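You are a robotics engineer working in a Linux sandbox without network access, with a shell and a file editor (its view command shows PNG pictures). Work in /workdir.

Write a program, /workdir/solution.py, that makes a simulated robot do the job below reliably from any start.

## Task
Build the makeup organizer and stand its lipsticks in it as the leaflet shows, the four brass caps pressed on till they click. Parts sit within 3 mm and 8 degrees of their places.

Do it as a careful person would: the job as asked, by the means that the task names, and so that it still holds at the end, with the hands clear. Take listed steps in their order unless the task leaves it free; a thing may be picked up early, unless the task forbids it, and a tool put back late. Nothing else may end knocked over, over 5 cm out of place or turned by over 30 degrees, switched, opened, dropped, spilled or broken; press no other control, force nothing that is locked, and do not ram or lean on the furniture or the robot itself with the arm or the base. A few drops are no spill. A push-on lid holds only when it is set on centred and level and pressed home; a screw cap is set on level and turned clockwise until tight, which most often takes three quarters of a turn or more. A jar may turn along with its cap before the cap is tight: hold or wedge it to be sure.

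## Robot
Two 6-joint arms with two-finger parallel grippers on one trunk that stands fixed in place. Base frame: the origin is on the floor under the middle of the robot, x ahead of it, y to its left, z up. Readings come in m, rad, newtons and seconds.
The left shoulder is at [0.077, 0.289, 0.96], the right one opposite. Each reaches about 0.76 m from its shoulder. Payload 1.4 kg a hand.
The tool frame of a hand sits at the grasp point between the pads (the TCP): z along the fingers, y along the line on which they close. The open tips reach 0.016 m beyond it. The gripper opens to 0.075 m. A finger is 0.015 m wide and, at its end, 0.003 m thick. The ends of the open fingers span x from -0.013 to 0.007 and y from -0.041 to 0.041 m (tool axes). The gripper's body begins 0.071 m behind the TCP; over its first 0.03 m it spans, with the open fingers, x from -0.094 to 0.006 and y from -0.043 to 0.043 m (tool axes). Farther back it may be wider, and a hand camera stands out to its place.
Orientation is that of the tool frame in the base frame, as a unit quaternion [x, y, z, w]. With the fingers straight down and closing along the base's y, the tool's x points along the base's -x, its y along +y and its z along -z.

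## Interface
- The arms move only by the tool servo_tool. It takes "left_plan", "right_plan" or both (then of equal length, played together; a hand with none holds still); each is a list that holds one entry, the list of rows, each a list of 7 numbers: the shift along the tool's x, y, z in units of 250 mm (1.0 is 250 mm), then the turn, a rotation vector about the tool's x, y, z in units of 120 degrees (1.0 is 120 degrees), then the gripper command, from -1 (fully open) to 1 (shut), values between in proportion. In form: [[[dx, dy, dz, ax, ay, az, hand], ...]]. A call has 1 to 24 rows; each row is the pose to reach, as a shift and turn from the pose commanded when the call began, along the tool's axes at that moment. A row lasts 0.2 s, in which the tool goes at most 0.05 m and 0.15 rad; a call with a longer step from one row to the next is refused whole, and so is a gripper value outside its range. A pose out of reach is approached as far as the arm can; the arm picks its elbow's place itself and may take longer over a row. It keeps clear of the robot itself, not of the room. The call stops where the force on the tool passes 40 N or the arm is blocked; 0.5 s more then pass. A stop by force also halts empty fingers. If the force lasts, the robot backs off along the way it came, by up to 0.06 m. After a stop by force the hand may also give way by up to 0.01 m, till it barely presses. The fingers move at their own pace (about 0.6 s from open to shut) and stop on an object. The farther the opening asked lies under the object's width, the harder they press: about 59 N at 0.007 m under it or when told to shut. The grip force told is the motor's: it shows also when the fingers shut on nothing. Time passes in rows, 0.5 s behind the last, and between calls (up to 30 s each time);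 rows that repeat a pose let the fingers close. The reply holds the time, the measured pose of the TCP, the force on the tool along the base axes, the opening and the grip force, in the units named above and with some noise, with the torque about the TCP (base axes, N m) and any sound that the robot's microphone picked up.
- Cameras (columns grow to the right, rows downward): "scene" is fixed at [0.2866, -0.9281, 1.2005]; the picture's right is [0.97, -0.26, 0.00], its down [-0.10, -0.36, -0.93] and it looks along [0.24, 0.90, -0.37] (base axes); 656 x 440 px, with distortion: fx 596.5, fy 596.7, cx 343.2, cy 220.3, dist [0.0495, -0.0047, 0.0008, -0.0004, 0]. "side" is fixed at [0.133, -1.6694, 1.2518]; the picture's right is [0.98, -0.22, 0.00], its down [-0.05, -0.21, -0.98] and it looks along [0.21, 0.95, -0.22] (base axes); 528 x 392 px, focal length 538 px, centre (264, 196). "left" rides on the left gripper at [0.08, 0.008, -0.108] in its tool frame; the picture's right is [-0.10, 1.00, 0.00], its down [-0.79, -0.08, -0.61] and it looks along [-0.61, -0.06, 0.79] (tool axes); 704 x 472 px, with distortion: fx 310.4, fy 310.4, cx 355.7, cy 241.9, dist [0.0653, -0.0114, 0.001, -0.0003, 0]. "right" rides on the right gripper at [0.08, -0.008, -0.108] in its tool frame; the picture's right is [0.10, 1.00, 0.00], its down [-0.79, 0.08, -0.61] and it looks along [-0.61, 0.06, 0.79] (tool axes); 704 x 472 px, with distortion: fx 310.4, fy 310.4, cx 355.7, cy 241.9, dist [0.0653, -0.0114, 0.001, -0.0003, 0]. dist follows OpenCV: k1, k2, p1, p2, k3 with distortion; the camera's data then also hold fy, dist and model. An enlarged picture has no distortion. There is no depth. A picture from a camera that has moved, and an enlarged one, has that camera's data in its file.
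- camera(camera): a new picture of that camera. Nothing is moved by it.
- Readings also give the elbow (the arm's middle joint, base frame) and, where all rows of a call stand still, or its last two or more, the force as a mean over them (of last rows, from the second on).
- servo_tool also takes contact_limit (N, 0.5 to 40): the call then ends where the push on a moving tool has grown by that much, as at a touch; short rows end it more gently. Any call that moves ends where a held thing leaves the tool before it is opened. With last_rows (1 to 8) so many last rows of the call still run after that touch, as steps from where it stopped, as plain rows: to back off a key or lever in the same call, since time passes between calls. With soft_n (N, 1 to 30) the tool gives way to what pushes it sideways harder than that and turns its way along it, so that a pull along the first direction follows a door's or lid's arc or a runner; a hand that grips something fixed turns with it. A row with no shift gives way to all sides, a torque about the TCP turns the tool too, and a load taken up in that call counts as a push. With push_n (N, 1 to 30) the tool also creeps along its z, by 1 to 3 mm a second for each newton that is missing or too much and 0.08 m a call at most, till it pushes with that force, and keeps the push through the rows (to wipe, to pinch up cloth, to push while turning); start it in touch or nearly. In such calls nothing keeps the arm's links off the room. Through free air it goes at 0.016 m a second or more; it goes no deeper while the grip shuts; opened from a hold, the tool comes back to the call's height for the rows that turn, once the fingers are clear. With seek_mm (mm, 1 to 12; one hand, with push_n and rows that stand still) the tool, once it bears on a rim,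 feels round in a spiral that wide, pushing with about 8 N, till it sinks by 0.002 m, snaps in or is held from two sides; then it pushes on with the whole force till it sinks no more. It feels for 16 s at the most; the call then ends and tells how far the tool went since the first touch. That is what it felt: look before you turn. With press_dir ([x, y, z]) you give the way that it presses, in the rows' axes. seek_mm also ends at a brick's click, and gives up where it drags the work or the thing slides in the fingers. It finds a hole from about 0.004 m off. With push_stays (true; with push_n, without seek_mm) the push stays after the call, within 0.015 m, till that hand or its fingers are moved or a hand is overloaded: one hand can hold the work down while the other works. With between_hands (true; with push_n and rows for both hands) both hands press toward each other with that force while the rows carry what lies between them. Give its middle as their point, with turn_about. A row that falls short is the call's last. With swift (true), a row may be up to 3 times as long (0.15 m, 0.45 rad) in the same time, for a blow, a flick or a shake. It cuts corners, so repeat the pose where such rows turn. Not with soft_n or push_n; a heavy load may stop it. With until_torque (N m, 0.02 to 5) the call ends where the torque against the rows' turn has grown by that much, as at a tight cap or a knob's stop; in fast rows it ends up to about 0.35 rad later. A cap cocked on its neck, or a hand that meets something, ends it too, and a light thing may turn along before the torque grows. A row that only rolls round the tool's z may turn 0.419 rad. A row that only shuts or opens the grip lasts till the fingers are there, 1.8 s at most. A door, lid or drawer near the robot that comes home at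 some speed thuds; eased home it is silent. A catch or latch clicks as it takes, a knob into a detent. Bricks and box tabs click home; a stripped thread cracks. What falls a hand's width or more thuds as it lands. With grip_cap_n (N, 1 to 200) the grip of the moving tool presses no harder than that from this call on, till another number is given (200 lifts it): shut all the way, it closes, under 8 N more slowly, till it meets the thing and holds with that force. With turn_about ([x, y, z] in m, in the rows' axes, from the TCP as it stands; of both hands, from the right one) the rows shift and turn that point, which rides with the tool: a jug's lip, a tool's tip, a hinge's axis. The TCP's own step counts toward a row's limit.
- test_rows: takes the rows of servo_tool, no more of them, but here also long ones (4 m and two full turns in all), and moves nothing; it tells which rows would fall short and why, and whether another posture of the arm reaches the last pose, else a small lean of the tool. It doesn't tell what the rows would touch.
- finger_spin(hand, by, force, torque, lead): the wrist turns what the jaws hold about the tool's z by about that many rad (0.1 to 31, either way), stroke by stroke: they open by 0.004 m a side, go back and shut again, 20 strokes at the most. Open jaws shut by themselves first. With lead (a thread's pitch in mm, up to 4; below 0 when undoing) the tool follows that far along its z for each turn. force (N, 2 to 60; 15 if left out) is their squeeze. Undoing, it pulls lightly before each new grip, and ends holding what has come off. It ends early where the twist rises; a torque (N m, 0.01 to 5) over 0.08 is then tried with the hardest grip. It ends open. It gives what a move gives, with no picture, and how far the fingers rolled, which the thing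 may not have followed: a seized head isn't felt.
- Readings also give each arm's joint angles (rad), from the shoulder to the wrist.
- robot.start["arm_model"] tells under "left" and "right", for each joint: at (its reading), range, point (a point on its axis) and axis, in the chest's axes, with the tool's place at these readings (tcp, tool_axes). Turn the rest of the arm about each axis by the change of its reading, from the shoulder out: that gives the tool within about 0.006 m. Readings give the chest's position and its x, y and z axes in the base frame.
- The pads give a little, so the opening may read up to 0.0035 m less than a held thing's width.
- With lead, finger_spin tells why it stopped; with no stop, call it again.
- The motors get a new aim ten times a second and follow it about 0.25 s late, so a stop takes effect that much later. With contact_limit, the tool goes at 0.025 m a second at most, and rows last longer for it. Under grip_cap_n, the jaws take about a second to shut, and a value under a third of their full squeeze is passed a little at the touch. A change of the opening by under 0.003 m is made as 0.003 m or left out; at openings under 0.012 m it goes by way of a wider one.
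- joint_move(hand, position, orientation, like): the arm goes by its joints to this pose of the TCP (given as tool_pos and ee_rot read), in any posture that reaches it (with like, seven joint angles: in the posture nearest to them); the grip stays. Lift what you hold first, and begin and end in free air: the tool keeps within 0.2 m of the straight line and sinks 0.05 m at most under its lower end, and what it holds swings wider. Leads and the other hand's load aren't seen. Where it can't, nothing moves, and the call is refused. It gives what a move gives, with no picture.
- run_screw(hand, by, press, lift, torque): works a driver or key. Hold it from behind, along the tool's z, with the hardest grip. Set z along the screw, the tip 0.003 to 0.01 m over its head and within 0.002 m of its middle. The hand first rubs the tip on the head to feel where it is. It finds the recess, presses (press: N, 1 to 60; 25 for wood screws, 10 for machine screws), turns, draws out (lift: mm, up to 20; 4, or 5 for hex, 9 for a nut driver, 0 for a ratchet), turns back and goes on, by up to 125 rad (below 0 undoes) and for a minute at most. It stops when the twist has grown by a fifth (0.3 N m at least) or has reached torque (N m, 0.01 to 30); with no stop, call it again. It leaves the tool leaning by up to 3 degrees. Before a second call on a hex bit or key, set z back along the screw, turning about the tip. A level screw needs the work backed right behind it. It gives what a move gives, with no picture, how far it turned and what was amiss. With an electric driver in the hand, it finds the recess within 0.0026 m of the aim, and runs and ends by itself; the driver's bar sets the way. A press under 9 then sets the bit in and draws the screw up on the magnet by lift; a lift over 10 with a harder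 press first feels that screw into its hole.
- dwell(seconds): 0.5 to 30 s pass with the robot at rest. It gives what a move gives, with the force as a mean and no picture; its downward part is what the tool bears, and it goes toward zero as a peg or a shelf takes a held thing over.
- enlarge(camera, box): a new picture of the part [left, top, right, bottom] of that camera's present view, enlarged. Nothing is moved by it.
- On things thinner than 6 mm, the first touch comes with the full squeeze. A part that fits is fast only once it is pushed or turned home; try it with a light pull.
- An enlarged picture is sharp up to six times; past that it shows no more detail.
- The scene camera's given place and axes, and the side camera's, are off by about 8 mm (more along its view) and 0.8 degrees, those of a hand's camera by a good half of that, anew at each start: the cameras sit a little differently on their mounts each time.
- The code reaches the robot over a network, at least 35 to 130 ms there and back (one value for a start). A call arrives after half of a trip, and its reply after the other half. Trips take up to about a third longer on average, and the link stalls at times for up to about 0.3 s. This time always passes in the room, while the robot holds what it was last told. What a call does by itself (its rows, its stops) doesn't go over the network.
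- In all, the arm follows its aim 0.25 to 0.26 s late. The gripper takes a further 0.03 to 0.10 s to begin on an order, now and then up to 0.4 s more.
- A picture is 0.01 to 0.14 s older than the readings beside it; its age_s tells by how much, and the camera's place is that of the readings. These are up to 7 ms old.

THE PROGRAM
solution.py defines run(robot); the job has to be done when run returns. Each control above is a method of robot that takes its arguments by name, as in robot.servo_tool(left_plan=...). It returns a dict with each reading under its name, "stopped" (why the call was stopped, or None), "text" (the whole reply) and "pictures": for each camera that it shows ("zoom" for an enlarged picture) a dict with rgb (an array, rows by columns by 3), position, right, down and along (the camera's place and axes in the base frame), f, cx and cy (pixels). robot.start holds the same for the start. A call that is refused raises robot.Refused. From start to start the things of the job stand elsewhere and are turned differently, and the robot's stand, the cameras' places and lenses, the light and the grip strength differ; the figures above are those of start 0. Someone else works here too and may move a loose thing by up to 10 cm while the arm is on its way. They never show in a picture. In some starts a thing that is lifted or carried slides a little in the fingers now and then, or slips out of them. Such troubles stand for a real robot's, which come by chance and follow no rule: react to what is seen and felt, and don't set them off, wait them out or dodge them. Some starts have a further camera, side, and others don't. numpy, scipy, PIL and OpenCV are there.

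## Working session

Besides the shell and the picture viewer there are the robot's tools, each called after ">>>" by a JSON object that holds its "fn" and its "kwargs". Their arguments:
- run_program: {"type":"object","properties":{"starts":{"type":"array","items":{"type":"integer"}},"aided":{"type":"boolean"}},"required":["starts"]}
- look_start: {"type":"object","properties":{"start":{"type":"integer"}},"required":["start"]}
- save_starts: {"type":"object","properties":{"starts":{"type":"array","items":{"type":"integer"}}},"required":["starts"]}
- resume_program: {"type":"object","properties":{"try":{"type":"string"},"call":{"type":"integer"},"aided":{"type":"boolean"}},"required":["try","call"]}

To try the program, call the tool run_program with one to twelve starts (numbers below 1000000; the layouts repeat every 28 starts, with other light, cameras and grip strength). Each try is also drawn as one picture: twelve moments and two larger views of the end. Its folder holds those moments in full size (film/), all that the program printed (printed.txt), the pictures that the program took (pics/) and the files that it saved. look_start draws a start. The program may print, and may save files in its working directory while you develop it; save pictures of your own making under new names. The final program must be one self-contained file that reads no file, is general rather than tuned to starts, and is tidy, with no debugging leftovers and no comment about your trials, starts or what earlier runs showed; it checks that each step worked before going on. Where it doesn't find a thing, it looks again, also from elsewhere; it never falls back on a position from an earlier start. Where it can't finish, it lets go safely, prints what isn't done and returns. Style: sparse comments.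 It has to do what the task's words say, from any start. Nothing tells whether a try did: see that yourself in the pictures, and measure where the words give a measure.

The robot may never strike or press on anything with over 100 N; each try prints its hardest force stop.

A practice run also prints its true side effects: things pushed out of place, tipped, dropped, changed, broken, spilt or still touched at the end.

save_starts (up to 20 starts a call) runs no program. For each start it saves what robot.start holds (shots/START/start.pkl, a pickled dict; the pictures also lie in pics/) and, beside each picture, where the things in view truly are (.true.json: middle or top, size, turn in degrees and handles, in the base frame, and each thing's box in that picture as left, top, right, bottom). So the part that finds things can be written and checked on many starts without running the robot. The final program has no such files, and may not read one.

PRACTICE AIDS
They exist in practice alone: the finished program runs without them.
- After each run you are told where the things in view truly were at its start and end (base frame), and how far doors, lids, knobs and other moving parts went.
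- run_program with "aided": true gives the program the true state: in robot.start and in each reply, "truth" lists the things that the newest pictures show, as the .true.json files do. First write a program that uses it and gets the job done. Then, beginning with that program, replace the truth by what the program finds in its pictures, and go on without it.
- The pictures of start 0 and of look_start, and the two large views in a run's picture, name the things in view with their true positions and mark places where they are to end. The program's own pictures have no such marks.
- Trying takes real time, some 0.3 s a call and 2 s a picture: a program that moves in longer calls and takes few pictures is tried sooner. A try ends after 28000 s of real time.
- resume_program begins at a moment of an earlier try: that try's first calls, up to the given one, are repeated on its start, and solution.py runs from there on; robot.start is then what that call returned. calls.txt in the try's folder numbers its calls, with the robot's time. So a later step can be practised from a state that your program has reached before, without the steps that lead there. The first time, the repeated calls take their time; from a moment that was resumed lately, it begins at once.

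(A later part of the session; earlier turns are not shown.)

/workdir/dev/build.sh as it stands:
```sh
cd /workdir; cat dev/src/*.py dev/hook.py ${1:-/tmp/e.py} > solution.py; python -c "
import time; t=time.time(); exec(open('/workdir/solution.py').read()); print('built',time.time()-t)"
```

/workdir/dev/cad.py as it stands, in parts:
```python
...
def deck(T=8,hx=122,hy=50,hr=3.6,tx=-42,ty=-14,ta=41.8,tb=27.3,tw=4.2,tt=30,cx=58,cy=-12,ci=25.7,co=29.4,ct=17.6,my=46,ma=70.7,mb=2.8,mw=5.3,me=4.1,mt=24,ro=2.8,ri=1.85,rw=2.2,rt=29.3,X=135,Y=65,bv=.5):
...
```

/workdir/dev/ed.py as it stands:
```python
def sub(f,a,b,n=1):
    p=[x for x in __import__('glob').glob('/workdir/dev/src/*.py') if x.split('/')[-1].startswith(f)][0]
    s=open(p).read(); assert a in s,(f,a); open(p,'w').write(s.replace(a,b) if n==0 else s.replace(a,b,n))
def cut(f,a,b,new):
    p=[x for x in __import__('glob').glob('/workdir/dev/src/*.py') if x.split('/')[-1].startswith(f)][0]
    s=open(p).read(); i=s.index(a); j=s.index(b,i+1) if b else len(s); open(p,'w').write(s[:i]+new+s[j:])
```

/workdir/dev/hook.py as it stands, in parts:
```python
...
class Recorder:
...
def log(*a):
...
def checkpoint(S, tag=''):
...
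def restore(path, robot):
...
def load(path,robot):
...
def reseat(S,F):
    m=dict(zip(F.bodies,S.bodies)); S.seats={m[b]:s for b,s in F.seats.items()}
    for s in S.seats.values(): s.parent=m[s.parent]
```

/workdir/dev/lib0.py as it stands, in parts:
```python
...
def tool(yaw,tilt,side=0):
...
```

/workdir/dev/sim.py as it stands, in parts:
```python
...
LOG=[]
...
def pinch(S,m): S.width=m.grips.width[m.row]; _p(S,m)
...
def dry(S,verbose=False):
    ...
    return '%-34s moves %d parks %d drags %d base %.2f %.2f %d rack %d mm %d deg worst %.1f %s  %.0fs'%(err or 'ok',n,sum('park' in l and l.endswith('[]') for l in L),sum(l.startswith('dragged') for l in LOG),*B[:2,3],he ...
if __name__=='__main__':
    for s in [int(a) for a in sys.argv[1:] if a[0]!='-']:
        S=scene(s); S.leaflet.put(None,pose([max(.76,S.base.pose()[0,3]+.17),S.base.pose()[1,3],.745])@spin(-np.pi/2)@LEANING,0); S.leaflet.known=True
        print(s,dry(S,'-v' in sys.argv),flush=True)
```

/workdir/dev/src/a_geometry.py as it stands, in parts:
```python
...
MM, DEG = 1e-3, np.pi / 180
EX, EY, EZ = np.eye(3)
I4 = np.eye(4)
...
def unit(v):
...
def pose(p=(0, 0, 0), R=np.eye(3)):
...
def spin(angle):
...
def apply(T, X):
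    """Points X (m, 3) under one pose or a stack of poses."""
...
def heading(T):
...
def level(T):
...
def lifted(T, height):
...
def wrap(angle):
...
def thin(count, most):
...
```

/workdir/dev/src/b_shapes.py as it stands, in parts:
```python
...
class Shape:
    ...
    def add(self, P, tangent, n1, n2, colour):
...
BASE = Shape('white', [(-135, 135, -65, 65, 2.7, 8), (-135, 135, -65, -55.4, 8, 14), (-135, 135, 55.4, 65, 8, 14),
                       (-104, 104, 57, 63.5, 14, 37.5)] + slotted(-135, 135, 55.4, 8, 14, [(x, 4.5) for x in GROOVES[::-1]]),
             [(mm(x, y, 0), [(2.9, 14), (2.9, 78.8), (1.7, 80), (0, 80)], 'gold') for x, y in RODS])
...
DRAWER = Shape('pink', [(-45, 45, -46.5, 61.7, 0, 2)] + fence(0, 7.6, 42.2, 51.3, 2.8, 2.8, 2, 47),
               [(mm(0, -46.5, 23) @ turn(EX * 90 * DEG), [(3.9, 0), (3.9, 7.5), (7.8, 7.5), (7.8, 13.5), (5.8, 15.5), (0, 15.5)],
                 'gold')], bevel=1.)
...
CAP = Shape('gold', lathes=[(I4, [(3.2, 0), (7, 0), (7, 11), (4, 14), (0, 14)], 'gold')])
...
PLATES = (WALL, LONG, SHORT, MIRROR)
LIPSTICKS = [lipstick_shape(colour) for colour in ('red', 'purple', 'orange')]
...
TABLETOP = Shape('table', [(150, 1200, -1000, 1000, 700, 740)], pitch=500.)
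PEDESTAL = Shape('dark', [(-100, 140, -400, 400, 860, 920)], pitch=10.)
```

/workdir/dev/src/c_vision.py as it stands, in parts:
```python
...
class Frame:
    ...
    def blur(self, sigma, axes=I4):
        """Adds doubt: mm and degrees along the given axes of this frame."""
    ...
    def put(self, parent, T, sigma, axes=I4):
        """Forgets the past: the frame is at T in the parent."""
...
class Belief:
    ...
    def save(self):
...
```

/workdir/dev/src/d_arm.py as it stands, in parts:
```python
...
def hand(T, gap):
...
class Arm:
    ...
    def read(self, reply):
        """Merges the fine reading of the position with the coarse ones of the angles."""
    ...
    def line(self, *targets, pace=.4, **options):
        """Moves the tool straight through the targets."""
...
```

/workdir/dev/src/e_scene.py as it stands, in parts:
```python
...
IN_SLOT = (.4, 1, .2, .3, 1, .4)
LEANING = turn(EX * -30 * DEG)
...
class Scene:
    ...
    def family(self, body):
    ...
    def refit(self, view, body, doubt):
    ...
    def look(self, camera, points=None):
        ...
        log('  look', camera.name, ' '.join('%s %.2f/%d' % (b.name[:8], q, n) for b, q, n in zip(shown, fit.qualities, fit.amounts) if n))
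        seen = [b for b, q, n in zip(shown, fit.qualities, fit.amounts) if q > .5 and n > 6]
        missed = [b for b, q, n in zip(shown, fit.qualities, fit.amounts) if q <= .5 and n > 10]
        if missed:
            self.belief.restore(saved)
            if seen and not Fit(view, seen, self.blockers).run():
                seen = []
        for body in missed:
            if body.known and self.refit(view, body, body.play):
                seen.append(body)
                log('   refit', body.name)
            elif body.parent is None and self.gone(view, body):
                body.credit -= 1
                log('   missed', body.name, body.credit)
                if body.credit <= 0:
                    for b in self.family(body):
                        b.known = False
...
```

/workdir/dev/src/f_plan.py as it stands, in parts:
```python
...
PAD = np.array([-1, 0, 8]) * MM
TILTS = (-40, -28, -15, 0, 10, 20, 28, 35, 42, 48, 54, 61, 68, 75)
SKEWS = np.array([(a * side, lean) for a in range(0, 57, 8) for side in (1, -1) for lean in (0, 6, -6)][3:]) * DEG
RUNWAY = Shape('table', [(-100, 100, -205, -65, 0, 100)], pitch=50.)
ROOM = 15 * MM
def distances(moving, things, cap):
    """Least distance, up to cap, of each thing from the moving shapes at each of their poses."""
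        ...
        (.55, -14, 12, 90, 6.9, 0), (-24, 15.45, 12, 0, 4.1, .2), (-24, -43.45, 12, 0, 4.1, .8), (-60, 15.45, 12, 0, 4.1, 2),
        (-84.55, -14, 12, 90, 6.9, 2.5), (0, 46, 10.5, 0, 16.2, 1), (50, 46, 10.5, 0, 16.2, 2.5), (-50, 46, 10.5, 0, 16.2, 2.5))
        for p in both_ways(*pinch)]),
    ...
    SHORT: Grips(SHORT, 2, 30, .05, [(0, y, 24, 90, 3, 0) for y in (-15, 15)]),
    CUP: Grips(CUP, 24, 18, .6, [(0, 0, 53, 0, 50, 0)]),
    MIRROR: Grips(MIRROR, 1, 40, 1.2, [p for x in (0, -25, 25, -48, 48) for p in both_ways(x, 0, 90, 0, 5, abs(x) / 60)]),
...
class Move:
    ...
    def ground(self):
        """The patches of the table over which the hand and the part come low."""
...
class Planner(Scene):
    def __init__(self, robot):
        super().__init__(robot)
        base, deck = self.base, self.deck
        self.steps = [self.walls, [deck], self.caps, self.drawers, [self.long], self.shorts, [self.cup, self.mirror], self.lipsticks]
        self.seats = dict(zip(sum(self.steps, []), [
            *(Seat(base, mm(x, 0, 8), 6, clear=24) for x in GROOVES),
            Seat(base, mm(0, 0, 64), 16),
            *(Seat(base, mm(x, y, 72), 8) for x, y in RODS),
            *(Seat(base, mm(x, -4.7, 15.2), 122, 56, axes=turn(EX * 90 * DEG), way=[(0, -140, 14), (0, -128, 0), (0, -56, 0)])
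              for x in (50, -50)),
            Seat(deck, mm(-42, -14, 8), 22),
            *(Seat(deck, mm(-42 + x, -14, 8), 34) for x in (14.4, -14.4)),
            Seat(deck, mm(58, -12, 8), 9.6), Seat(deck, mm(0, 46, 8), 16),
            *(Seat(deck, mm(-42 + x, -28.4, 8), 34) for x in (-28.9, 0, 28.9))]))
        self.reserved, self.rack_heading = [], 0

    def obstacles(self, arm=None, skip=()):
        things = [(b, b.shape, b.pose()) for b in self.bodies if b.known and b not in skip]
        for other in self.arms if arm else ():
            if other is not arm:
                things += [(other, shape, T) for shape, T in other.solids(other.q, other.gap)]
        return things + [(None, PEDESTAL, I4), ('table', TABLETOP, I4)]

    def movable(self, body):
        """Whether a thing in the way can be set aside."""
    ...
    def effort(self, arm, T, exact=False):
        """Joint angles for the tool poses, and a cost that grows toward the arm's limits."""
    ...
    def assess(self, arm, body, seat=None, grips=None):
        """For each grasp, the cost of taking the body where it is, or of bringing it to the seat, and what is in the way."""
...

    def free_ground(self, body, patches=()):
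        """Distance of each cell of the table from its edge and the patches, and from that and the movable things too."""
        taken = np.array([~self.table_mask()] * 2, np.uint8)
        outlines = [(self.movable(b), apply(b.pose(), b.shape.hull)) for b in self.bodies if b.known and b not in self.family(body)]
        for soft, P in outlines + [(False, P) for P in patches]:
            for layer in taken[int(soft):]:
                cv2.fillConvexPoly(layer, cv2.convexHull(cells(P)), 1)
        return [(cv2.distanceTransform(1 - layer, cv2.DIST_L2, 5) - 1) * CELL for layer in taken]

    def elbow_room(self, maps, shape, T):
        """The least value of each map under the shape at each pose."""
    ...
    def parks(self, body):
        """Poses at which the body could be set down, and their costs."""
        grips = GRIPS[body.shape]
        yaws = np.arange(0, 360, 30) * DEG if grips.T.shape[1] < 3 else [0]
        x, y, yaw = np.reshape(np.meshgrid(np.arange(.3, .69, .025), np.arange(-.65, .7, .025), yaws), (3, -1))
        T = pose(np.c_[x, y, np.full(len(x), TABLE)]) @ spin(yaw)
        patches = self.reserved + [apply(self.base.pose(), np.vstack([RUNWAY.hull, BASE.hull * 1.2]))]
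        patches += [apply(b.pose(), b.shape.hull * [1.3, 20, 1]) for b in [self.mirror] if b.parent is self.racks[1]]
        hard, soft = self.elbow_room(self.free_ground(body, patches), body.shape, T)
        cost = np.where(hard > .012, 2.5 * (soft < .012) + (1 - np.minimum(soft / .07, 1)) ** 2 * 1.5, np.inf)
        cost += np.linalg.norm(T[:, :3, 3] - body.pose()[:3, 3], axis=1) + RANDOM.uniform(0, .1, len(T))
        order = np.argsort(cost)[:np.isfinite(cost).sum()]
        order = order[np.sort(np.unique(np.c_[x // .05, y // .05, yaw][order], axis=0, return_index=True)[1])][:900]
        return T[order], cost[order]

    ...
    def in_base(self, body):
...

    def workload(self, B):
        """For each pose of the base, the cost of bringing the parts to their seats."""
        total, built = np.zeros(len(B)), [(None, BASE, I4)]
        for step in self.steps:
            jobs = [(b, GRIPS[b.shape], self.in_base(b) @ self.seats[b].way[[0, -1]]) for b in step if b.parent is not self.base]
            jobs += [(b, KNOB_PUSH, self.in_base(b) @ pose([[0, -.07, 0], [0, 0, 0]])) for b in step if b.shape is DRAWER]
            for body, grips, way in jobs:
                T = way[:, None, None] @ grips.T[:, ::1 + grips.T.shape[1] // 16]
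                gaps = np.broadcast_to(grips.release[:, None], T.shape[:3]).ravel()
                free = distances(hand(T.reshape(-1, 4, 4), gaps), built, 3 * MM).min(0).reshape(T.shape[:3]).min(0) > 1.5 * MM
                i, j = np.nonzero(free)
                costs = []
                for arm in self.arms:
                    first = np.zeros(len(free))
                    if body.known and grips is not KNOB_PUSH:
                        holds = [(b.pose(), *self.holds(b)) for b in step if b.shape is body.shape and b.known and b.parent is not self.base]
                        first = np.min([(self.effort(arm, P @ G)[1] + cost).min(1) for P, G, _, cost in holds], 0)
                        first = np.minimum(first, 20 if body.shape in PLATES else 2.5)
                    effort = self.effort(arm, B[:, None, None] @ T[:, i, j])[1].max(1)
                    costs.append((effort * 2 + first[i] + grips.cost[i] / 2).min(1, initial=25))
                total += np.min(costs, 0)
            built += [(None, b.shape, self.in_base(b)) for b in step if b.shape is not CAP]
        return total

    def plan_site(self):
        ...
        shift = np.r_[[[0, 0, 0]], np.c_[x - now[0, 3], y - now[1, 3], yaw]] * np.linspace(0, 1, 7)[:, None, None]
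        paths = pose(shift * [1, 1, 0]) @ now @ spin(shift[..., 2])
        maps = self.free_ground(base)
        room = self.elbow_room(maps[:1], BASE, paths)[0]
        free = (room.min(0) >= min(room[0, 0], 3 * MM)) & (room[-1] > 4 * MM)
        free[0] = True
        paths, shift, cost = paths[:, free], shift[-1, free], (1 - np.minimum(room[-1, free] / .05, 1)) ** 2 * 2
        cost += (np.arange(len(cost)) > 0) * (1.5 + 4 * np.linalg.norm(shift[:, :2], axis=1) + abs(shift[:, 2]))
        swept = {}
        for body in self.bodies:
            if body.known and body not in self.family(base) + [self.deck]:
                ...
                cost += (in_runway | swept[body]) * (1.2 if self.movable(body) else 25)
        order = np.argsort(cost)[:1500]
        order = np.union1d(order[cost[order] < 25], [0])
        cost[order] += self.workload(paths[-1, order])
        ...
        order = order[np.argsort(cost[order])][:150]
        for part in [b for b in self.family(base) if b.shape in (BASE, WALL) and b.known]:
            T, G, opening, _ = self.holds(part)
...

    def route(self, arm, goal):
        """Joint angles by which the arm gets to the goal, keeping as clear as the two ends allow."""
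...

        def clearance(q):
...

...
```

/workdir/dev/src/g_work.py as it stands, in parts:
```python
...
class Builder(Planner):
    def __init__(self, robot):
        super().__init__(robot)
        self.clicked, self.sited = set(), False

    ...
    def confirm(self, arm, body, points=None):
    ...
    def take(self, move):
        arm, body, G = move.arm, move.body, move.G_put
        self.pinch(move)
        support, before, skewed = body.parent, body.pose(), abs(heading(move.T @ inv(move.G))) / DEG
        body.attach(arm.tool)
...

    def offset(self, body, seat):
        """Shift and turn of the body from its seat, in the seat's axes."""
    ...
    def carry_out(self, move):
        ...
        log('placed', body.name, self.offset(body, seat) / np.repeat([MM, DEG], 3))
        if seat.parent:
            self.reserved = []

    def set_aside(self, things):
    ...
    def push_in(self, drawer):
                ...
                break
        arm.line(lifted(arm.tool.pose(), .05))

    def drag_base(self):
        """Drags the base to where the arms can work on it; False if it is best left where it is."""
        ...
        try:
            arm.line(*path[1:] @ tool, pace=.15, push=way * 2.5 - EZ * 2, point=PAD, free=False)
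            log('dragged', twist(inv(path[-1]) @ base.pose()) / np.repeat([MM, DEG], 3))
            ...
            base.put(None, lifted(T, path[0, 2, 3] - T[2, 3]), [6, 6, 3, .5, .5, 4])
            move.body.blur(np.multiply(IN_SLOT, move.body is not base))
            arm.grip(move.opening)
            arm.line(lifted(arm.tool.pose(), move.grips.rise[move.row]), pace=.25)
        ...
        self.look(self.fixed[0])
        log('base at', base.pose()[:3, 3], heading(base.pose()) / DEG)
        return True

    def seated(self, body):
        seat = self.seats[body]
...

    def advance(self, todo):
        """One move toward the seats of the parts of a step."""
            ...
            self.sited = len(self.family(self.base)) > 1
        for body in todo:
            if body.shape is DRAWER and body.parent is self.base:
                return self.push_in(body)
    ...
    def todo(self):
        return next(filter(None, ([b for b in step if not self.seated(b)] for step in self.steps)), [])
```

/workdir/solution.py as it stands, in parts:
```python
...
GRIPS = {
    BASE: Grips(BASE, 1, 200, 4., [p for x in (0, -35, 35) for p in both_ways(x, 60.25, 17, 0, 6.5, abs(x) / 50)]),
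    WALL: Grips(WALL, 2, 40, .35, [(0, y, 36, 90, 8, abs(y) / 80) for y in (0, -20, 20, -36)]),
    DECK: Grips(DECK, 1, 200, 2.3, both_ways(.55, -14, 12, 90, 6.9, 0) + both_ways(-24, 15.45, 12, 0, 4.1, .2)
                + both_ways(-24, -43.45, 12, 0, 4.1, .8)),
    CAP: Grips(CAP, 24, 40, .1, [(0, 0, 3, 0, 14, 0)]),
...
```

```bash
cd /workdir; PYTHONPATH=dev python -c "
from ed import *
sub('f_','for P, G, _, cost in holds]','for P, G, _, _, cost in holds]')"; OMP_NUM_THREADS=1 python dev/sim.py 0 -v
```

```text
site: stay 71.1 best 71.1 ideal 23.0
plan wall right row 7 tilt 35 skew 0 0 cost 0.4 0.6 1.0 seat []
site: stay 69.8 best 23.3 ideal 22.5 right wall [ 0.41 -0.04] -78 ['red lipstick', 'purple lipstick', 'orange lipstick', 'cap']
plan red lipstick left row 5 tilt 20 skew 0 0 cost 0.2 0.2 7.1 park [0.4  0.35] 0 []
site: stay 68.7 best 22.1 ideal 21.3 right wall [ 0.41 -0.04] -78 ['purple lipstick', 'orange lipstick', 'cap']
plan purple lipstick left row 5 tilt 20 skew 0 0 cost 0.2 0.2 7.1 park [0.38 0.6 ] 0 []
site: stay 68.7 best 20.9 ideal 20.1 right wall [ 0.41 -0.04] -78 ['orange lipstick', 'cap']
plan orange lipstick right row 5 tilt 20 skew 0 0 cost 0.2 0.2 6.9 park [ 0.4 -0.5] 0 []
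site: stay 67.5 best 19.4 ideal 18.9 right wall [ 0.41 -0.02] -86 ['cap']
plan cap right row 5 tilt 20 skew 0 0 cost 0.4 0.5 5.0 park [ 0.35 -0.55] 0 []
site: stay 66.3 best 18.2 ideal 17.8 right wall [ 0.41 -0.02] -86 []
site: stay 15.4 best 15.4 ideal 15.4
plan wall right row 5 tilt 20 skew 0 0 cost 0.2 0.2 0.4 seat []
plan wall right row 6 tilt 28 skew 0 0 cost 0.3 0.3 0.6 seat []
plan deck left row 5 tilt 35 skew 0 0 cost 0.4 0.3 0.7 seat []
plan cap right row 5 tilt 20 skew 0 0 cost 0.5 0.5 0.9 seat []
plan drawer left row 80 tilt 10 skew 0 0 cost 0.3 0.3 0.6 seat []
push left tilt 15 cost 1.0 []
plan drawer left row 84 tilt 10 skew 0 0 cost 0.3 0.3 3.4 park [0.5  0.25] -90 []
plan drawer left row 18 tilt 10 skew 0 0 cost 0.3 0.3 0.6 seat []
push left tilt 28 cost 1.6 []
plan long divider right row 7 tilt 35 skew -24 6 cost 1.8 0.3 2.1 seat []
plan short divider right row 19 tilt 20 skew 0 0 cost 0.2 0.5 0.7 seat []
plan short divider right row 19 tilt 20 skew 0 0 cost 0.2 0.6 0.8 seat []
plan cup right row 7 tilt 35 skew 0 0 cost 0.4 0.3 0.8 seat []
plan mirror right row 24 tilt 61 skew 0 6 cost 1.6 1.0 2.6 seat []
plan purple lipstick left row 5 tilt 20 skew 0 0 cost 0.2 0.2 0.4 seat []
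plan orange lipstick right row 5 tilt 20 skew 0 0 cost 0.2 0.3 0.5 seat []
plan red lipstick left row 5 tilt 20 skew 0 0 cost 0.2 0.3 0.5 seat []
0 ok                                 moves 23 parks 5 drags 1 base 0.41 -0.02 -85 rack 8 mm -23 deg worst 2.6 mirror ri  155s
```

```bash
cd /workdir; cat > /tmp/ed2.py <<'E'
from ed import *
cut('f_',"    def workload(","        swept = {}",'''    def list_jobs(self):
        """For each seat, the tool's ways to it in the base's frame, and for each arm what it costs to get the part so."""
        built = [(None, BASE, I4)]
        for step in self.steps:
            jobs = [(b, GRIPS[b.shape], self.in_base(b) @ self.seats[b].way[[0, -1]]) for b in step]
            jobs += [(b, KNOB_PUSH, self.in_base(b) @ pose([[0, -.07, 0], [0, 0, 0]])) for b in step if b.shape is DRAWER]
            for body, grips, way in jobs:
                T = way[:, None, None] @ grips.T[:, ::1 + grips.T.shape[1] // 12]
                gaps = np.broadcast_to(grips.release[:, None], T.shape[:3]).ravel()
                free = distances(hand(T.reshape(-1, 4, 4), gaps), built, 3 * MM).min(0).reshape(T.shape[:3]).min(0) > 1.5 * MM
                costs = np.zeros((2, len(free)))
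                if body.known and grips is not KNOB_PUSH:
                    holds = [(b.pose(), *self.holds(b)) for b in step if b.shape is body.shape and b.known]
                    costs = [np.min([(self.effort(arm, P @ G)[1] + cost).min(1) for P, G, _, _, cost in holds], 0) for arm in self.arms]
                    costs = np.minimum(costs, np.inf if body.shape in PLATES else 2.5)
                for arm, cost in zip(self.arms, costs + grips.cost / 2):
                    i, j = np.nonzero(free & np.isfinite(cost)[:, None])
                    pick = thin(len(i), 60)
                    yield arm, T[:, i[pick], j[pick]], cost[i[pick]]
            built += [(None, b.shape, self.in_base(b)) for b in step if b.shape is not CAP]

    def workload(self, B):
        """For each pose of the base, the cost of bringing the parts to their seats."""
        self.jobs = self.jobs or list(self.list_jobs())
        costs = np.array([(self.effort(arm, B[:, None, None] @ T)[1].max(1) * 2 + cost).min(1, initial=25) for arm, T, cost in self.jobs])
        return np.minimum(costs[::2], costs[1::2]).sum(0) + 50 * (.455 - B[:, 0, 3]).clip(0)

    def plan_site(self):
        """A better place for the base and the move that drags it there by a wall, if there is one."""
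        base, now = self.base, level(self.base.pose())
        shift = np.r_[[[0, 0, 0]], SITES - [*now[:2, 3], heading(now)]]
        shift[:, 2] = wrap(shift[:, 2])
        sites = np.flatnonzero(abs(shift[:, 2]) < 100 * DEG)
        shift = shift[sites] * np.linspace(0, 1, 7)[:, None, None]
        paths = pose(shift * [1, 1, 0]) @ now @ spin(shift[..., 2])
        room = self.elbow_room(self.free_ground(base)[:1], BASE, paths)[0]
        free = (room.min(0) >= min(room[0, 0], 3 * MM)) & (room[-1] > 4 * MM) | (sites == 0)
        paths, shift, sites = paths[:, free], shift[-1, free], sites[free]
        cost = (1 - np.minimum(room[-1, free] / .05, 1)) ** 2 * 2 + (sites > 0) * 2 + abs(shift) @ [4, 4, 1]
''')
cut('f_',"        order = np.argsort(cost)[:1500]","        for part in [b",'''        self.workloads[0] = np.nan
        new = np.isnan(self.workloads[sites]) & ((cost < 25) | (sites == 0))
        self.workloads[sites[new]] = self.workload(paths[-1, new])
        cost += np.nan_to_num(self.workloads[sites], nan=np.inf)
        best, choice, order = cost[0], None, np.argsort(cost)[:150]
''')
sub('f_',"self.reserved, self.rack_heading = [], 0","self.reserved, self.rack_heading, self.jobs, self.workloads = [], 0, [], np.full(len(SITES) + 1, np.nan)")
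sub('f_',"RUNWAY = ","SITES = np.reshape(np.meshgrid(np.arange(.4, .57, .02), np.arange(-.18, .25, .02), np.arange(0, 360, 10) * DEG), (3, -1)).T\nRUNWAY = ")
E
PYTHONPATH=dev python /tmp/ed2.py; export OMP_NUM_THREADS=1; (python dev/sim.py 1 2 3 4 5 6 7 > /tmp/s1.txt 2>&1 &  python dev/sim.py 8 9 11 12 13 14 20 > /tmp/s2.txt 2>&1; wait); cat /tmp/s1.txt /tmp/s2.txt
```

```text
1 no free route for the right arm    moves 11 parks 2 drags 1 base 0.44 0.06 -69 rack 0 mm 0 deg worst 3.2 drawer le  28s
2 ok                                 moves 19 parks 1 drags 1 base 0.44 0.06 179 rack 5 mm -15 deg worst 1.8 short div  41s
3 ok                                 moves 20 parks 2 drags 1 base 0.46 0.02 170 rack 8 mm -23 deg worst 2.3 long divi  48s
4 ok                                 moves 19 parks 1 drags 1 base 0.44 -0.08 -110 rack 47 mm -24 deg worst 4.6 mirror ri  49s
5 no way to move the deck            moves 10 parks 6 drags 1 base 0.44 0.08 -80 rack 0 mm 0 deg worst 1.9 wall left  34s
6 ok                                 moves 20 parks 2 drags 1 base 0.46 0.02 -89 rack 23 mm -39 deg worst 7.8 mirror ri  46s
7 no way to move the cap             moves 6 parks 1 drags 1 base 0.52 0.12 -149 rack 0 mm 0 deg worst 2.2 wall left  16s
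8 ok                                 moves 20 parks 2 drags 1 base 0.46 -0.10 149 rack 2 mm -23 deg worst 3.8 deck left  43s
9 no way to move the cup             moves 16 parks 2 drags 1 base 0.48 -0.04 160 rack 5 mm -31 deg worst 4.2 mirror ri  34s
11 no way to move the cap             moves 5 parks 0 drags 1 base 0.48 0.22 -69 rack 0 mm 0 deg worst 0.5 wall left  10s
12 no way to move the deck            moves 7 parks 3 drags 1 base 0.44 0.12 -80 rack 0 mm 0 deg worst 1.1 wall left  23s
13 ok                                 moves 20 parks 1 drags 2 base 0.46 -0.06 -100 rack 8 mm -23 deg worst 2.2 mirror ri  48s
14 ok                                 moves 19 parks 1 drags 1 base 0.44 -0.02 -79 rack 5 mm -15 deg worst 2.1 mirror ri  48s
20 no way to move the long divider    moves 14 parks 4 drags 1 base 0.46 -0.06 -99 rack 0 mm 0 deg worst 1.4 deck left  42s
```

```bash
cd /workdir; cat >> dev/sim.py <<'E'
E
python - <<'E'
s=open('/workdir/dev/sim.py').read()
s=s.replace("if __name__=='__main__':","""from collections import Counter
def why(S):
    todo=[b for st in S.steps for b in st if b.known and not S.seated(b)]
    for b in [b for st in S.steps if todo[0] in st for b in st if b in todo]:
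        for a in S.arms:
            if a.held: print('   holding',a.name,a.tool.pose()[:3,3]); continue
            for seat in (None,S.seats[b]):
                c,w=S.assess(a,b,seat); print('   ',b.name,b.pose()[:2,3] if not seat else 'seat',a.name,'min %.1f'%c.min(),'n',len(w),dict(Counter(getattr(t,'name',t) for v in w.values() for t in set(v))))
if __name__=='__main__':""").replace("        print(s,dry(S,'-v' in sys.argv),flush=True)","        r=dry(S,'-v' in sys.argv); print(s,r,flush=True)\n        if r[:2]!='ok': print('\\n'.join([l for l in LOG if l.startswith('site')][-2:])); why(S)")
open('/workdir/dev/sim.py','w').write(s)
E
export OMP_NUM_THREADS=1; (python dev/sim.py 1 5 7 11 > /tmp/s1.txt 2>&1 &  python dev/sim.py 9 12 20 > /tmp/s2.txt 2>&1; wait); cat /tmp/s1.txt /tmp/s2.txt
```

```text
1 no free route for the right arm    moves 11 parks 2 drags 1 base 0.44 0.06 -69 rack 0 mm 0 deg worst 3.2 drawer le  28s
site: stay 22.9 best 22.9 ideal 22.9
site: stay 22.9 best 22.9 ideal 22.9
    drawer [0.37 0.09] left min 0.3 n 68 {'drawer': 14, 'deck': 44, 'wall': 28, None: 1, 'base': 1}
    drawer seat left min 0.3 n 64 {'drawer': 14, 'deck': 43, 'wall': 28, None: 20, 'base': 2}
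    drawer [0.37 0.09] right min 0.3 n 48 {'deck': 28, 'drawer': 12, 'wall': 20}
    drawer seat right min 0.3 n 48 {'deck': 28, None: 16, 'drawer': 12, 'wall': 20}
5 ok                                 moves 23 parks 5 drags 1 base 0.44 0.08 -80 rack 14 mm -23 deg worst 3.3 long divi  41s
7 no way to move the cap             moves 6 parks 1 drags 1 base 0.52 0.12 -149 rack 0 mm 0 deg worst 2.2 wall left  18s
site: stay 50.5 best 28.2 ideal 27.9 left wall [0.52 0.12] -150 []
site: stay 24.7 best 24.7 ideal 24.7
    cap [ 0.67 -0.03] left min inf n 17 {'wall': 6, None: 10, 'mirror': 14, 'base': 12, 'deck': 8, 'table': 15, 'wall rack': 5, 'long divider': 5, 'mirror rack': 1}
    cap seat left min 0.5 n 146 {'cup': 9, 'deck': 12, 'wall': 3}
    cap [ 0.67 -0.03] right min inf n 28 {'mirror': 28, 'wall rack': 12, 'mirror rack': 14, 'long divider': 17, 'table': 20, None: 5, 'base': 1, 'deck': 1}
    cap seat right min 0.5 n 137 {'red lipstick': 1, 'base': 1, 'deck': 1, 'cup': 10, 'orange lipstick': 4, 'wall rack': 1}
11 no way to move the cap             moves 5 parks 0 drags 1 base 0.48 0.22 -69 rack 0 mm 0 deg worst 0.5 wall left  10s
site: stay 20.2 best 20.2 ideal 20.2
site: stay 20.2 best 20.2 ideal 20.2
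    cap [0.65 0.02] left min inf n 36 {'deck': 18, 'wall': 12, 'mirror': 25, 'long divider': 14, 'base': 17, 'mirror rack': 13, None: 5, 'table': 22}
    cap seat left min 0.6 n 88 {'deck': 25, 'mirror': 5, 'wall': 8, 'base': 2, 'wall rack': 1}
    cap [0.65 0.02] right min inf n 27 {'mirror': 24, 'mirror rack': 20, None: 6, 'long divider': 18, 'table': 19, 'deck': 1, 'base': 1}
    cap seat right min 1.2 n 29 {'mirror': 10, 'deck': 2, 'long divider': 3, 'wall rack': 1, 'mirror rack': 4, None: 1}
9 no way to move the cup             moves 16 parks 2 drags 1 base 0.48 -0.04 160 rack 5 mm -31 deg worst 4.2 mirror ri  34s
site: stay 26.4 best 26.4 ideal 26.4
site: stay 26.4 best 26.4 ideal 26.4
    cup [ 0.79 -0.25] left min inf n 0 {}
    cup seat left min 0.3 n 116 {'mirror': 34, 'purple lipstick': 2}
    cup [ 0.79 -0.25] right min inf n 7 {None: 5, 'mirror rack': 5, 'table': 4}
    cup seat right min 0.3 n 126 {'mirror': 70}
12 no way to move the deck            moves 7 parks 3 drags 1 base 0.44 0.12 -80 rack 0 mm 0 deg worst 1.1 wall left  20s
site: stay 81.5 best 31.4 ideal 30.8 left wall [0.44 0.12] -80 []
site: stay 27.6 best 27.6 ideal 27.6
    deck [0.79 0.36] left min inf n 8 {None: 3, 'table': 7, 'drawer': 3}
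    deck seat left min 0.2 n 84 {'drawer': 1}
    deck [0.79 0.36] right min inf n 0 {}
    deck seat right min 0.5 n 22 {'wall rack': 1}
20 no way to move the long divider    moves 14 parks 4 drags 1 base 0.46 -0.06 -99 rack 0 mm 0 deg worst 1.4 deck left  41s
site: stay 66.2 best 38.2 ideal 37.8 right wall [ 0.46 -0.06] -100 []
site: stay 35.1 best 35.1 ideal 35.1
    long divider [ 0.75 -0.27] left min inf n 0 {}
    long divider seat left min 0.5 n 37 {}
    long divider [ 0.75 -0.27] right min inf n 83 {'mirror': 63, 'leaflet': 62, None: 44, 'table': 65}
    long divider seat right min 0.3 n 30 {'wall': 2, 'deck': 7, 'drawer': 2}
```

```bash
cd /workdir; cat >> dev/hook.py <<'E'
def loop(S,stop=1):
    n=0
    while S.todo() and n<stop:
        try: S.advance(S.todo()); checkpoint(S)
        except Trouble as t: log('TROUBLE',t); print('TROUBLE',t); n+=1
    for b,s in S.seats.items(): log('END',b.name,S.seated(b),S.offset(b,s)/np.repeat([MM,DEG],3) if b.parent is s.parent else '')
E
python - <<'E'
s=open('/workdir/dev/hook.py').read()
s=s.replace("    for s in S.seats.values(): s.parent=m[s.parent]","    for s in S.seats.values(): s.parent=m[s.parent]\n    S.steps=[[m[b] for b in st] for st in F.steps]")
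open('/workdir/dev/hook.py','w').write(s)
E
cat > /tmp/e.py <<'E'
def run(robot):
    robot=Recorder(robot); S,F=load('010_start0/ck22.pkl',robot); reseat(S,F)
    S.leaflet.put(None,pose([.79,-.02,.745])@spin(-1.5)@LEANING,0); S.rack_heading=heading(S.racks[1].pose())
    loop(S)
E
sh dev/build.sh; cat > dev/l.sh <<'E'
grep -v "guess\|sense\|  look\|picture\|in hand\|fingers" /workdir/runs/$1*/log.txt | cut -c1-190
E
```

```text
built 0.6801300048828125
```

>>> {"fn": "resume_program", "kwargs": {"try": "010_start0", "call": 21, "aided": true}}

```text
start 0: the program ran to its end; ended at 736 s after 438 calls; force stops 0; side effects: none; picture: runs/015_start0/film.png
truly, at the start (base frame, m): organizer base middle [0.602, -0.023, 0.78], turned -78.0 degrees; bamboo wall panel middle [0.464, -0.219, 0.773], turned -83.0 degrees; bamboo wall panel middle [0.469, -0.264, 0.773], turned -83.0 degrees; bamboo wall panel middle [0.475, -0.309, 0.773], turned -83.0 degrees; organizer deck middle [0.642, 0.331, 0.755], turned -94.0 degrees; small pink drawer middle [0.47, 0.469, 0.763], turned -10.0 degrees; small pink drawer middle [0.457, 0.236, 0.763], turned 124.0 degrees; long divider middle [0.641, -0.252, 0.762], turned -3.0 degrees; short divider middle [0.48, -0.348, 0.762], turned -83.0 degrees; short divider middle [0.485, -0.388, 0.762], turned -83.0 degrees; framed mirror panel middle [0.681, -0.254, 0.8], turned -93.0 degrees; green brush cup middle [0.612, -0.446, 0.777], turned 54.0 degrees; red lipstick tube middle [0.451, 0.023, 0.778], turned -92.0 degrees; purple lipstick tube middle [0.43, 0.079, 0.778], turned 45.0 degrees; orange lipstick tube middle [0.459, -0.099, 0.778], turned -102.0 degrees; brass rod cap middle [0.411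, -0.007, 0.747], turned -62.0 degrees
truly, at the end (base frame, m): organizer base middle [0.483, -0.029, 0.78], turned -95.0 degrees; bamboo wall panel middle [0.483, -0.029, 0.776], turned -95.0 degrees; bamboo wall panel middle [0.491, 0.071, 0.776], turned -95.0 degrees; bamboo wall panel middle [0.475, -0.128, 0.776], turned -94.0 degrees; organizer deck middle [0.483, -0.028, 0.819], turned -94.0 degrees; small pink drawer middle [0.47, 0.469, 0.763], turned -10.0 degrees; small pink drawer middle [0.457, 0.236, 0.763], turned 124.0 degrees; long divider middle [0.641, -0.252, 0.762], turned -3.0 degrees; short divider middle [0.48, -0.347, 0.762], turned -83.0 degrees; short divider middle [0.485, -0.387, 0.762], turned -83.0 degrees; framed mirror panel middle [0.681, -0.254, 0.8], turned -93.0 degrees; green brush cup middle [0.612, -0.446, 0.777], turned 54.0 degrees; red lipstick tube middle [0.422, 0.349, 0.778], turned 28.0 degrees; purple lipstick tube middle [0.425, 0.623, 0.778], turned 86.0 degrees; orange lipstick tube middle [0.455, -0.503, 0.778], turned -145.0 degrees; brass rod cap middle [0.431, -0.577, 0.747], turned -137.0 degrees
TROUBLE no way to move the wall
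```

```bash
cd /workdir; sh dev/l.sh 015 | grep -v "^END\|watch" | tail -90
```

```text
took wall miss 1.3 gap 7.0 44.9
dragged [ 6.5  11.09  0.34  0.51  0.19 -3.43]
base at [ 0.48 -0.03  0.74] -95.06339138727797
CHECKPOINT 239  cpu 72
site: stay 22.6 best 22.5 ideal 22.3 right wall [ 0.46 -0.02] -90 []
took wall miss 0.2 gap 7.2 45.1
dragged [ 7.82 10.15  0.13  0.28  0.01 -3.41]
base at [ 0.47 -0.03  0.74] -95.13079611528768
CHECKPOINT 252  cpu 77
site: stay 22.6 best 22.5 ideal 22.3 right wall [ 0.46 -0.02] -90 []
took wall miss 0.5 gap 7.0 47.2
dragged [ 8.13  9.97  0.6   0.68 -0.02 -3.55]
base at [ 0.47 -0.03  0.74] -95.02448956801886
CHECKPOINT 265  cpu 81
site: stay 22.6 best 22.5 ideal 22.3 right wall [ 0.46 -0.02] -90 []
took wall miss 0.5 gap 7.0 44.6
dragged [ 8.38  8.98  0.12  0.2  -0.   -3.52]
base at [ 0.47 -0.03  0.74] -95.32317839395134
CHECKPOINT 280  cpu 84
site: stay 22.6 best 22.5 ideal 22.3 right wall [ 0.46 -0.02] -90 []
took wall miss 1.0 gap 7.2 47.9
dragged [ 7.98  8.83 -0.48  0.12 -0.1  -3.69]
base at [ 0.47 -0.03  0.74] -95.28851462262361
CHECKPOINT 293  cpu 88
site: stay 22.5 best 22.5 ideal 22.3 right wall [ 0.46 -0.02] -90 []
took wall miss 0.7 gap 7.0 44.9
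dragged [ 6.98  7.41 -0.59 -0.12 -0.06 -3.27]
base at [ 0.47 -0.03  0.74] -95.3115849462937
CHECKPOINT 306  cpu 92
site: stay 22.7 best 22.5 ideal 22.3 right wall [ 0.46 -0.02] -90 []
took wall miss 0.9 gap 7.0 45.4
dragged [ 7.27  7.7  -0.85 -0.12 -0.12 -3.59]
base at [ 0.47 -0.03  0.74] -95.2966015443723
CHECKPOINT 319  cpu 96
site: stay 22.7 best 22.5 ideal 22.3 right wall [ 0.46 -0.02] -90 []
took wall miss 1.2 gap 7.0 44.6
dragged [ 8.66  7.58 -0.42  0.04 -0.15 -3.42]
base at [ 0.47 -0.03  0.74] -95.11166475249807
CHECKPOINT 332  cpu 101
site: stay 22.6 best 22.5 ideal 22.3 right wall [ 0.46 -0.02] -90 []
took wall miss 0.4 gap 7.0 44.0
dragged [ 9.    7.26 -0.79 -0.05 -0.23 -3.52]
base at [ 0.47 -0.03  0.74] -95.12391989308573
CHECKPOINT 346  cpu 104
site: stay 22.5 best 22.5 ideal 22.3
plan wall right row 6 tilt 28 skew 0 0 cost 0.3 0.4 0.6 seat []
took wall miss 0.5 gap 7.0 47.4
   refit mirror rack
   refit long divider
   scene [-0.2  -2.52  9.58 -0.06  0.11 -0.04] sd [0.1  0.06 0.08 0.07 0.09 0.08]
   refit mirror rack
   refit drawer
   scene [-0.26  0.65 10.9   0.2   0.34 -0.12] sd [0.09 0.06 0.07 0.07 0.08 0.08]
   insert 0 [ 0.51 -0.1   2.66 -0.05 -0.   -0.07]
   insert 0 [ 0.18 -0.07  0.01 -0.02  0.03 -0.06]
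placed wall [-0.16  0.46 -0.08 -0.03  0.31  0.02]
CHECKPOINT 375  cpu 112
plan wall right row 8 tilt 42 skew 0 0 cost 0.6 0.9 1.5 seat []
   refit wall
took wall miss 1.5 gap 7.0 45.1
   refit wall
   refit wall
   refit drawer
   refit wall
   scene [ 0.25 -1.49 10.29  0.38 -0.03  0.02] sd [0.07 0.07 0.07 0.07 0.09 0.07]
   scene [ 0.29 -0.74  9.2   0.07 -0.07  0.15] sd [0.07 0.06 0.07 0.07 0.09 0.06]
   insert 0 [ 0.48 -0.42  1.37 -0.12 -0.17  0.01]
   insert 0 [-0.13  0.11 -0.02  0.04  0.02  0.01]
   refit drawer
placed wall [-0.58  0.43 -0.22 -0.01  0.24 -0.03]
CHECKPOINT 412  cpu 119
plan deck left row 5 tilt 35 skew 0 0 cost 3.0 0.4 3.3 seat ['purple lipstick']
plan purple lipstick left row 5 tilt 20 skew 0 0 cost 0.2 0.3 7.0 park [0.43 0.63] 0 []
   refit red lipstick
took purple lipstick miss 0.8 gap 19.6 22.4
   insert 0 [ 0.6   0.46 -0.02  0.13 -0.23  0.  ]
placed purple lipstick [ 0.25  1.19  0.63  0.42 -0.34  0.  ]
CHECKPOINT 434  cpu 123
plan deck left row 5 tilt 35 skew 0 0 cost 0.4 0.4 0.8 seat []
took deck miss 1.0 gap 6.8 59.3
   refit wall
   refit wall
   scene [ 0.19  0.75 20.03 -0.11 -0.03 -0.  ] sd [0.07 0.05 0.05 0.04 0.02 0.03]
   insert 0 [ 1.21  0.92 15.51  0.12 -0.28  0.04]
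   insert 1 [-0.95 -0.55  7.82 -0.63 -0.04 -0.02]
   insert 0 [-0.46 -0.69 -0.19 -0.47  0.11 -0.06]
   refit wall
placed deck [-0.81 -0.19  0.11  0.07 -0.03  0.02]
CHECKPOINT 459  cpu 128
TROUBLE no way to move the wall
```

```bash
cd /workdir; sh dev/l.sh 015 | grep "^END" | head -4; grep "  look" runs/015_start0/log.txt | tail -8 | cut -c1-220; sh dev/l.sh 015 | grep "^plan\|^placed\|^site\|CHECK" | head -24
```

```text
END wall True [-0.83  0.41 -0.2   0.11  1.04 -0.52]
END wall True [-0.64  1.25 -0.6   0.03  0.23 -0.08]
END wall False [ 0.03  1.74  5.17 -0.66  1.88  2.55]
END deck True [-0.81 -0.19  0.11  0.07 -0.03  0.02]
  look left drawer 0.80/107 purple l 0.73/126
  look left deck 0.78/531
  look left deck 0.71/484
  look left deck 0.70/437
  look left base 0.76/114 deck 0.70/435 wall rac 0.90/41 wall 0.77/36 wall 0.85/19 wall 0.57/64 mirror 0.72/79 cup 0.82/36
  look left base 0.80/106 deck 0.72/441 wall rac 0.75/20 wall 0.69/39 wall 0.69/22 wall 0.42/69 mirror 0.77/90 cup 0.74/56
  look scene base 0.86/227 deck 0.80/453 drawer 0.51/116 drawer 0.44/2 wall 0.69/6 wall 0.31/2 wall 0.33/90
  look left base 0.74/81 deck 0.76/507 wall rac 0.88/37 mirror r 0.58/36 wall 0.43/17 long div 0.86/79 mirror 0.58/112 cup 0.71/45 cap 0.60/29 cap 0.71/25
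site: stay 81.3 best 81.3 ideal 27.8
plan wall right row 8 tilt 42 skew 0 0 cost 0.5 0.7 1.2 seat []
placed wall [-0.35 -0.34  0.37 -0.43  0.33  0.2 ]
CHECKPOINT 46  cpu 14
site: stay 81.3 best 29.5 ideal 27.8 right wall [ 0.46 -0.02] -90 ['red lipstick', 'purple lipstick', 'orange lipstick', 'cap', 'orange lipstick']
plan red lipstick left row 5 tilt 20 skew 0 0 cost 0.2 0.2 7.1 park [0.43 0.35] 0 []
placed red lipstick [-0.99  0.44  0.8   1.37 -0.11  0.  ]
CHECKPOINT 71  cpu 22
site: stay 80.1 best 28.2 ideal 26.5 right wall [ 0.46 -0.02] -90 ['purple lipstick', 'orange lipstick', 'cap', 'orange lipstick']
plan purple lipstick left row 5 tilt 20 skew 0 0 cost 0.2 0.2 7.2 park [0.5  0.35] 0 []
placed purple lipstick [-0.02 -0.03  0.41  0.16 -0.63  0.  ]
CHECKPOINT 97  cpu 30
site: stay 80.1 best 27.0 ideal 25.3 right wall [ 0.46 -0.02] -90 ['orange lipstick', 'cap', 'orange lipstick']
plan orange lipstick right row 5 tilt 20 skew 0 0 cost 0.2 0.2 7.0 park [ 0.45 -0.5 ] 0 []
placed orange lipstick [-1.04  0.3   1.54  0.02 -1.7   0.  ]
CHECKPOINT 133  cpu 38
site: stay 79.0 best 24.7 ideal 24.2 right wall [ 0.46 -0.02] -90 ['cap']
plan cap right row 5 tilt 20 skew 0 0 cost 0.4 0.5 5.5 park [ 0.43 -0.57] 0 []
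placed cap [-0.57 -0.91  1.23 -0.59  0.17  0.  ]
CHECKPOINT 158  cpu 46
site: stay 77.7 best 23.4 ideal 22.9 right wall [ 0.46 -0.02] -90 []
CHECKPOINT 174  cpu 50
site: stay 22.8 best 22.7 ideal 22.5 right wall [ 0.46 -0.02] -90 []
CHECKPOINT 187  cpu 55
```

```bash
cd /workdir; cat > /tmp/ed3.py <<'E'
from ed import *
sub('e_',"            if body.known and self.refit(view, body, body.play):","            if body.known and body.play and self.refit(view, body, body.play):")
sub('f_',"TILTS = (-40, -28, -15, 0, 10, 20, 28, 35, 42, 48, 54, 61, 68, 75)","TILTS = (-40, -28, -15, 0, 10, 20, 28, 35, 42, 48, 54, 59, 64, 69, 75)")
sub('f_',"[(0, 0, 53, 0, 50, 0)]","[(0, 0, 53, 0, 50, 0), (-4, 0, 59, 0, 50, 3)]")
sub('f_',"(0, 46, 10.5, 0, 16.2, 1), (50, 46, 10.5, 0, 16.2, 2.5), (-50, 46, 10.5, 0, 16.2, 2.5))","(0, 46, 10.5, 0, 16.2, 1), (55, 46, 10.5, 0, 16.2, 2.5), (-55, 46, 10.5, 0, 16.2, 2.5),\n        (-70, 15.45, 14, 0, 4.1, 3))")
sub('f_',"        return things + [(None, PEDESTAL, I4), ('table', TABLETOP, I4)]","        return things + self.future + [(None, PEDESTAL, I4), ('table', TABLETOP, I4)]")
sub('f_',"self.reserved, self.rack_heading, self.jobs, self.workloads = [], 0, [], np.full(len(SITES) + 1, np.nan)","self.reserved, self.future, self.jobs, self.workloads = [], [], [], np.full(len(SITES) + 1, np.nan)\n        self.rack_heading = 0")
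sub('f_',"""        for soft, P in outlines + [(False, P) for P in patches]:
""","""        for soft, P in outlines + [(False, P) for P in patches] + [(True, P) for P in lanes]:
""")
sub('f_',"def free_ground(self, body, patches=()):","def free_ground(self, body, patches=(), lanes=()):")
sub('f_',"        hard, soft = self.elbow_room(self.free_ground(body, patches), body.shape, T)\n","""        lanes = []
        for b in self.bodies:
            if b.known and b is not body and b in self.seats and b.parent is None:
                p = b.pose()[:3, 3]
                out = (p - self.arms[int(p[1] < 0)].shoulder) * [1, 1, 0]
                lanes.append(np.array([p, p - unit(out) * np.clip(np.linalg.norm(out) - .42, 0, .2)]))
        hard, soft = self.elbow_room(self.free_ground(body, patches, lanes), body.shape, T)
""")
sub('f_',"def plan_site(self):","def plan_site(self, bother):")
sub('f_',"(sites > 0) * 2 +","(sites > 0) * bother +")
sub('f_',"    def route(","""    def shut_in(self, site):
        \"\"\"The loose things that can be taken now, but no longer once the organizer stands at the site.\"\"\"
        def takeable(body):
            return min(self.assess(arm, body)[0].min() for arm in self.arms) < 9

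        found, saved = [], self.belief.save()
        for body in [b for b in self.bodies if b.known and self.movable(b) and b.pose()[0, 3] > site[0, 3] - .1]:
            self.base.put(None, site, 0)
            parts = [self.deck] + [self.cup, self.mirror] * (body.shape in LIPSTICKS)
            self.future = [(self.base, b.shape, site @ self.in_base(b)) for b in parts]
            later = takeable(body)
            self.future = []
            self.belief.restore(saved)
            found += [body] * (not later and takeable(body))
        return found

    def route(""")
cut('g_',"    def drag_base(","        self.pinch(move)\n        tool, way",'''    def make_site(self):
        """One move toward having the base where the arms can work on it; False if none is needed."""
        move, path = self.plan_site(2 + 3 * self.drags) or (None, self.base.pose()[None])
        if not move and len(self.family(self.base)) == 1:
            return False
        in_way = self.shut_in(path[-1]) + list(move.in_way if move else ())
        if in_way:
            self.reserved += [apply(path, BASE.hull).reshape(-1, 3), apply(path[-1], WORKSPACE)] + (move.ground() if move else [])
            self.set_aside(in_way)
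        elif move:
            self.drag_base(move, path)
        self.sited = not in_way and not move
        return not self.sited

    def drag_base(self, move, path):
        arm, base = move.arm, self.base
''')
sub('g_',"push=way * 2.5 - EZ * 2","push=way * 4.5 - EZ * 1.5")
sub('g_',"        self.reserved = []\n        self.confirm(arm, base)","        self.reserved, self.drags = [], self.drags + 1\n        self.confirm(arm, base)")
sub('g_',"heading(base.pose()) / DEG)\n        return True\n","heading(base.pose()) / DEG)\n")
cut('g_',"    def seated(","        for body in todo:\n            if body.shape is DRAWER",'''    def check(self, body):
        """Counts a part as done if it was seen in its seat."""
        seat = self.seats[body]
        d = self.offset(body, seat)
        if body.parent is seat.parent and abs(d[:2]).max() < (4.5 if body.shape in LIPSTICKS else 3) * MM and abs(d[2]) < 2.2 * MM \\
                and abs(d[3:]).max() < 7 * DEG and (body.shape is not CAP or body in self.clicked):
            self.done.add(body)
            self.reserved, body.play = [], None

    def advance(self, todo):
        """One move toward the seats of the parts of a step."""
        if not self.sited and self.deck.parent is None and self.make_site():
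            return
''')
sub('g_',"if not self.seated(b)]","if b not in self.done]")
sub('g_',"self.clicked, self.sited = set(), False","self.done, self.clicked, self.sited, self.drags = set(), set(), False, 0")
sub('g_',"        if seat.parent:\n            self.reserved = []\n","        self.check(body)\n")
sub('g_',"        arm.line(lifted(arm.tool.pose(), .05))\n","        arm.line(lifted(arm.tool.pose(), .05))\n        self.check(drawer)\n")
sub('f_',"[apply(self.base.pose(), np.vstack([RUNWAY.hull, BASE.hull * 1.2]))]","[apply(self.base.pose(), WORKSPACE)]")
sub('f_',"ROOM = ","WORKSPACE = np.vstack([RUNWAY.hull, BASE.hull * [1.2, 1.4, 1]])\nROOM = ")
sub('g_',"            move.body.blur(np.multiply(IN_SLOT, move.body is not base))\n","            move.body.blur(np.multiply(IN_SLOT, move.body is not base))\n")
E
PYTHONPATH=dev python /tmp/ed3.py; sed -i 's/not S.seated(b)/b not in S.done/g' dev/sim.py; sed -i "s/S.seated(b)/b in S.done/" dev/hook.py
cat > /tmp/e.py <<'E'
def run(robot):
    robot=Recorder(robot); S,F=load('015_start0/ck460.pkl',robot); reseat(S,F)
    S.sited=True
    for w in S.walls:
        s=min(S.walls,key=lambda b:np.linalg.norm(S.offset(w,S.seats[b])[:2])); S.seats[w],S.seats[s]=S.seats[s],S.seats[w]
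        w.put(S.base,S.seats[w].T,.3); S.check(w)
    S.check(S.deck); loop(S)
E
sh dev/build.sh
```

```text
built 1.420839786529541
```

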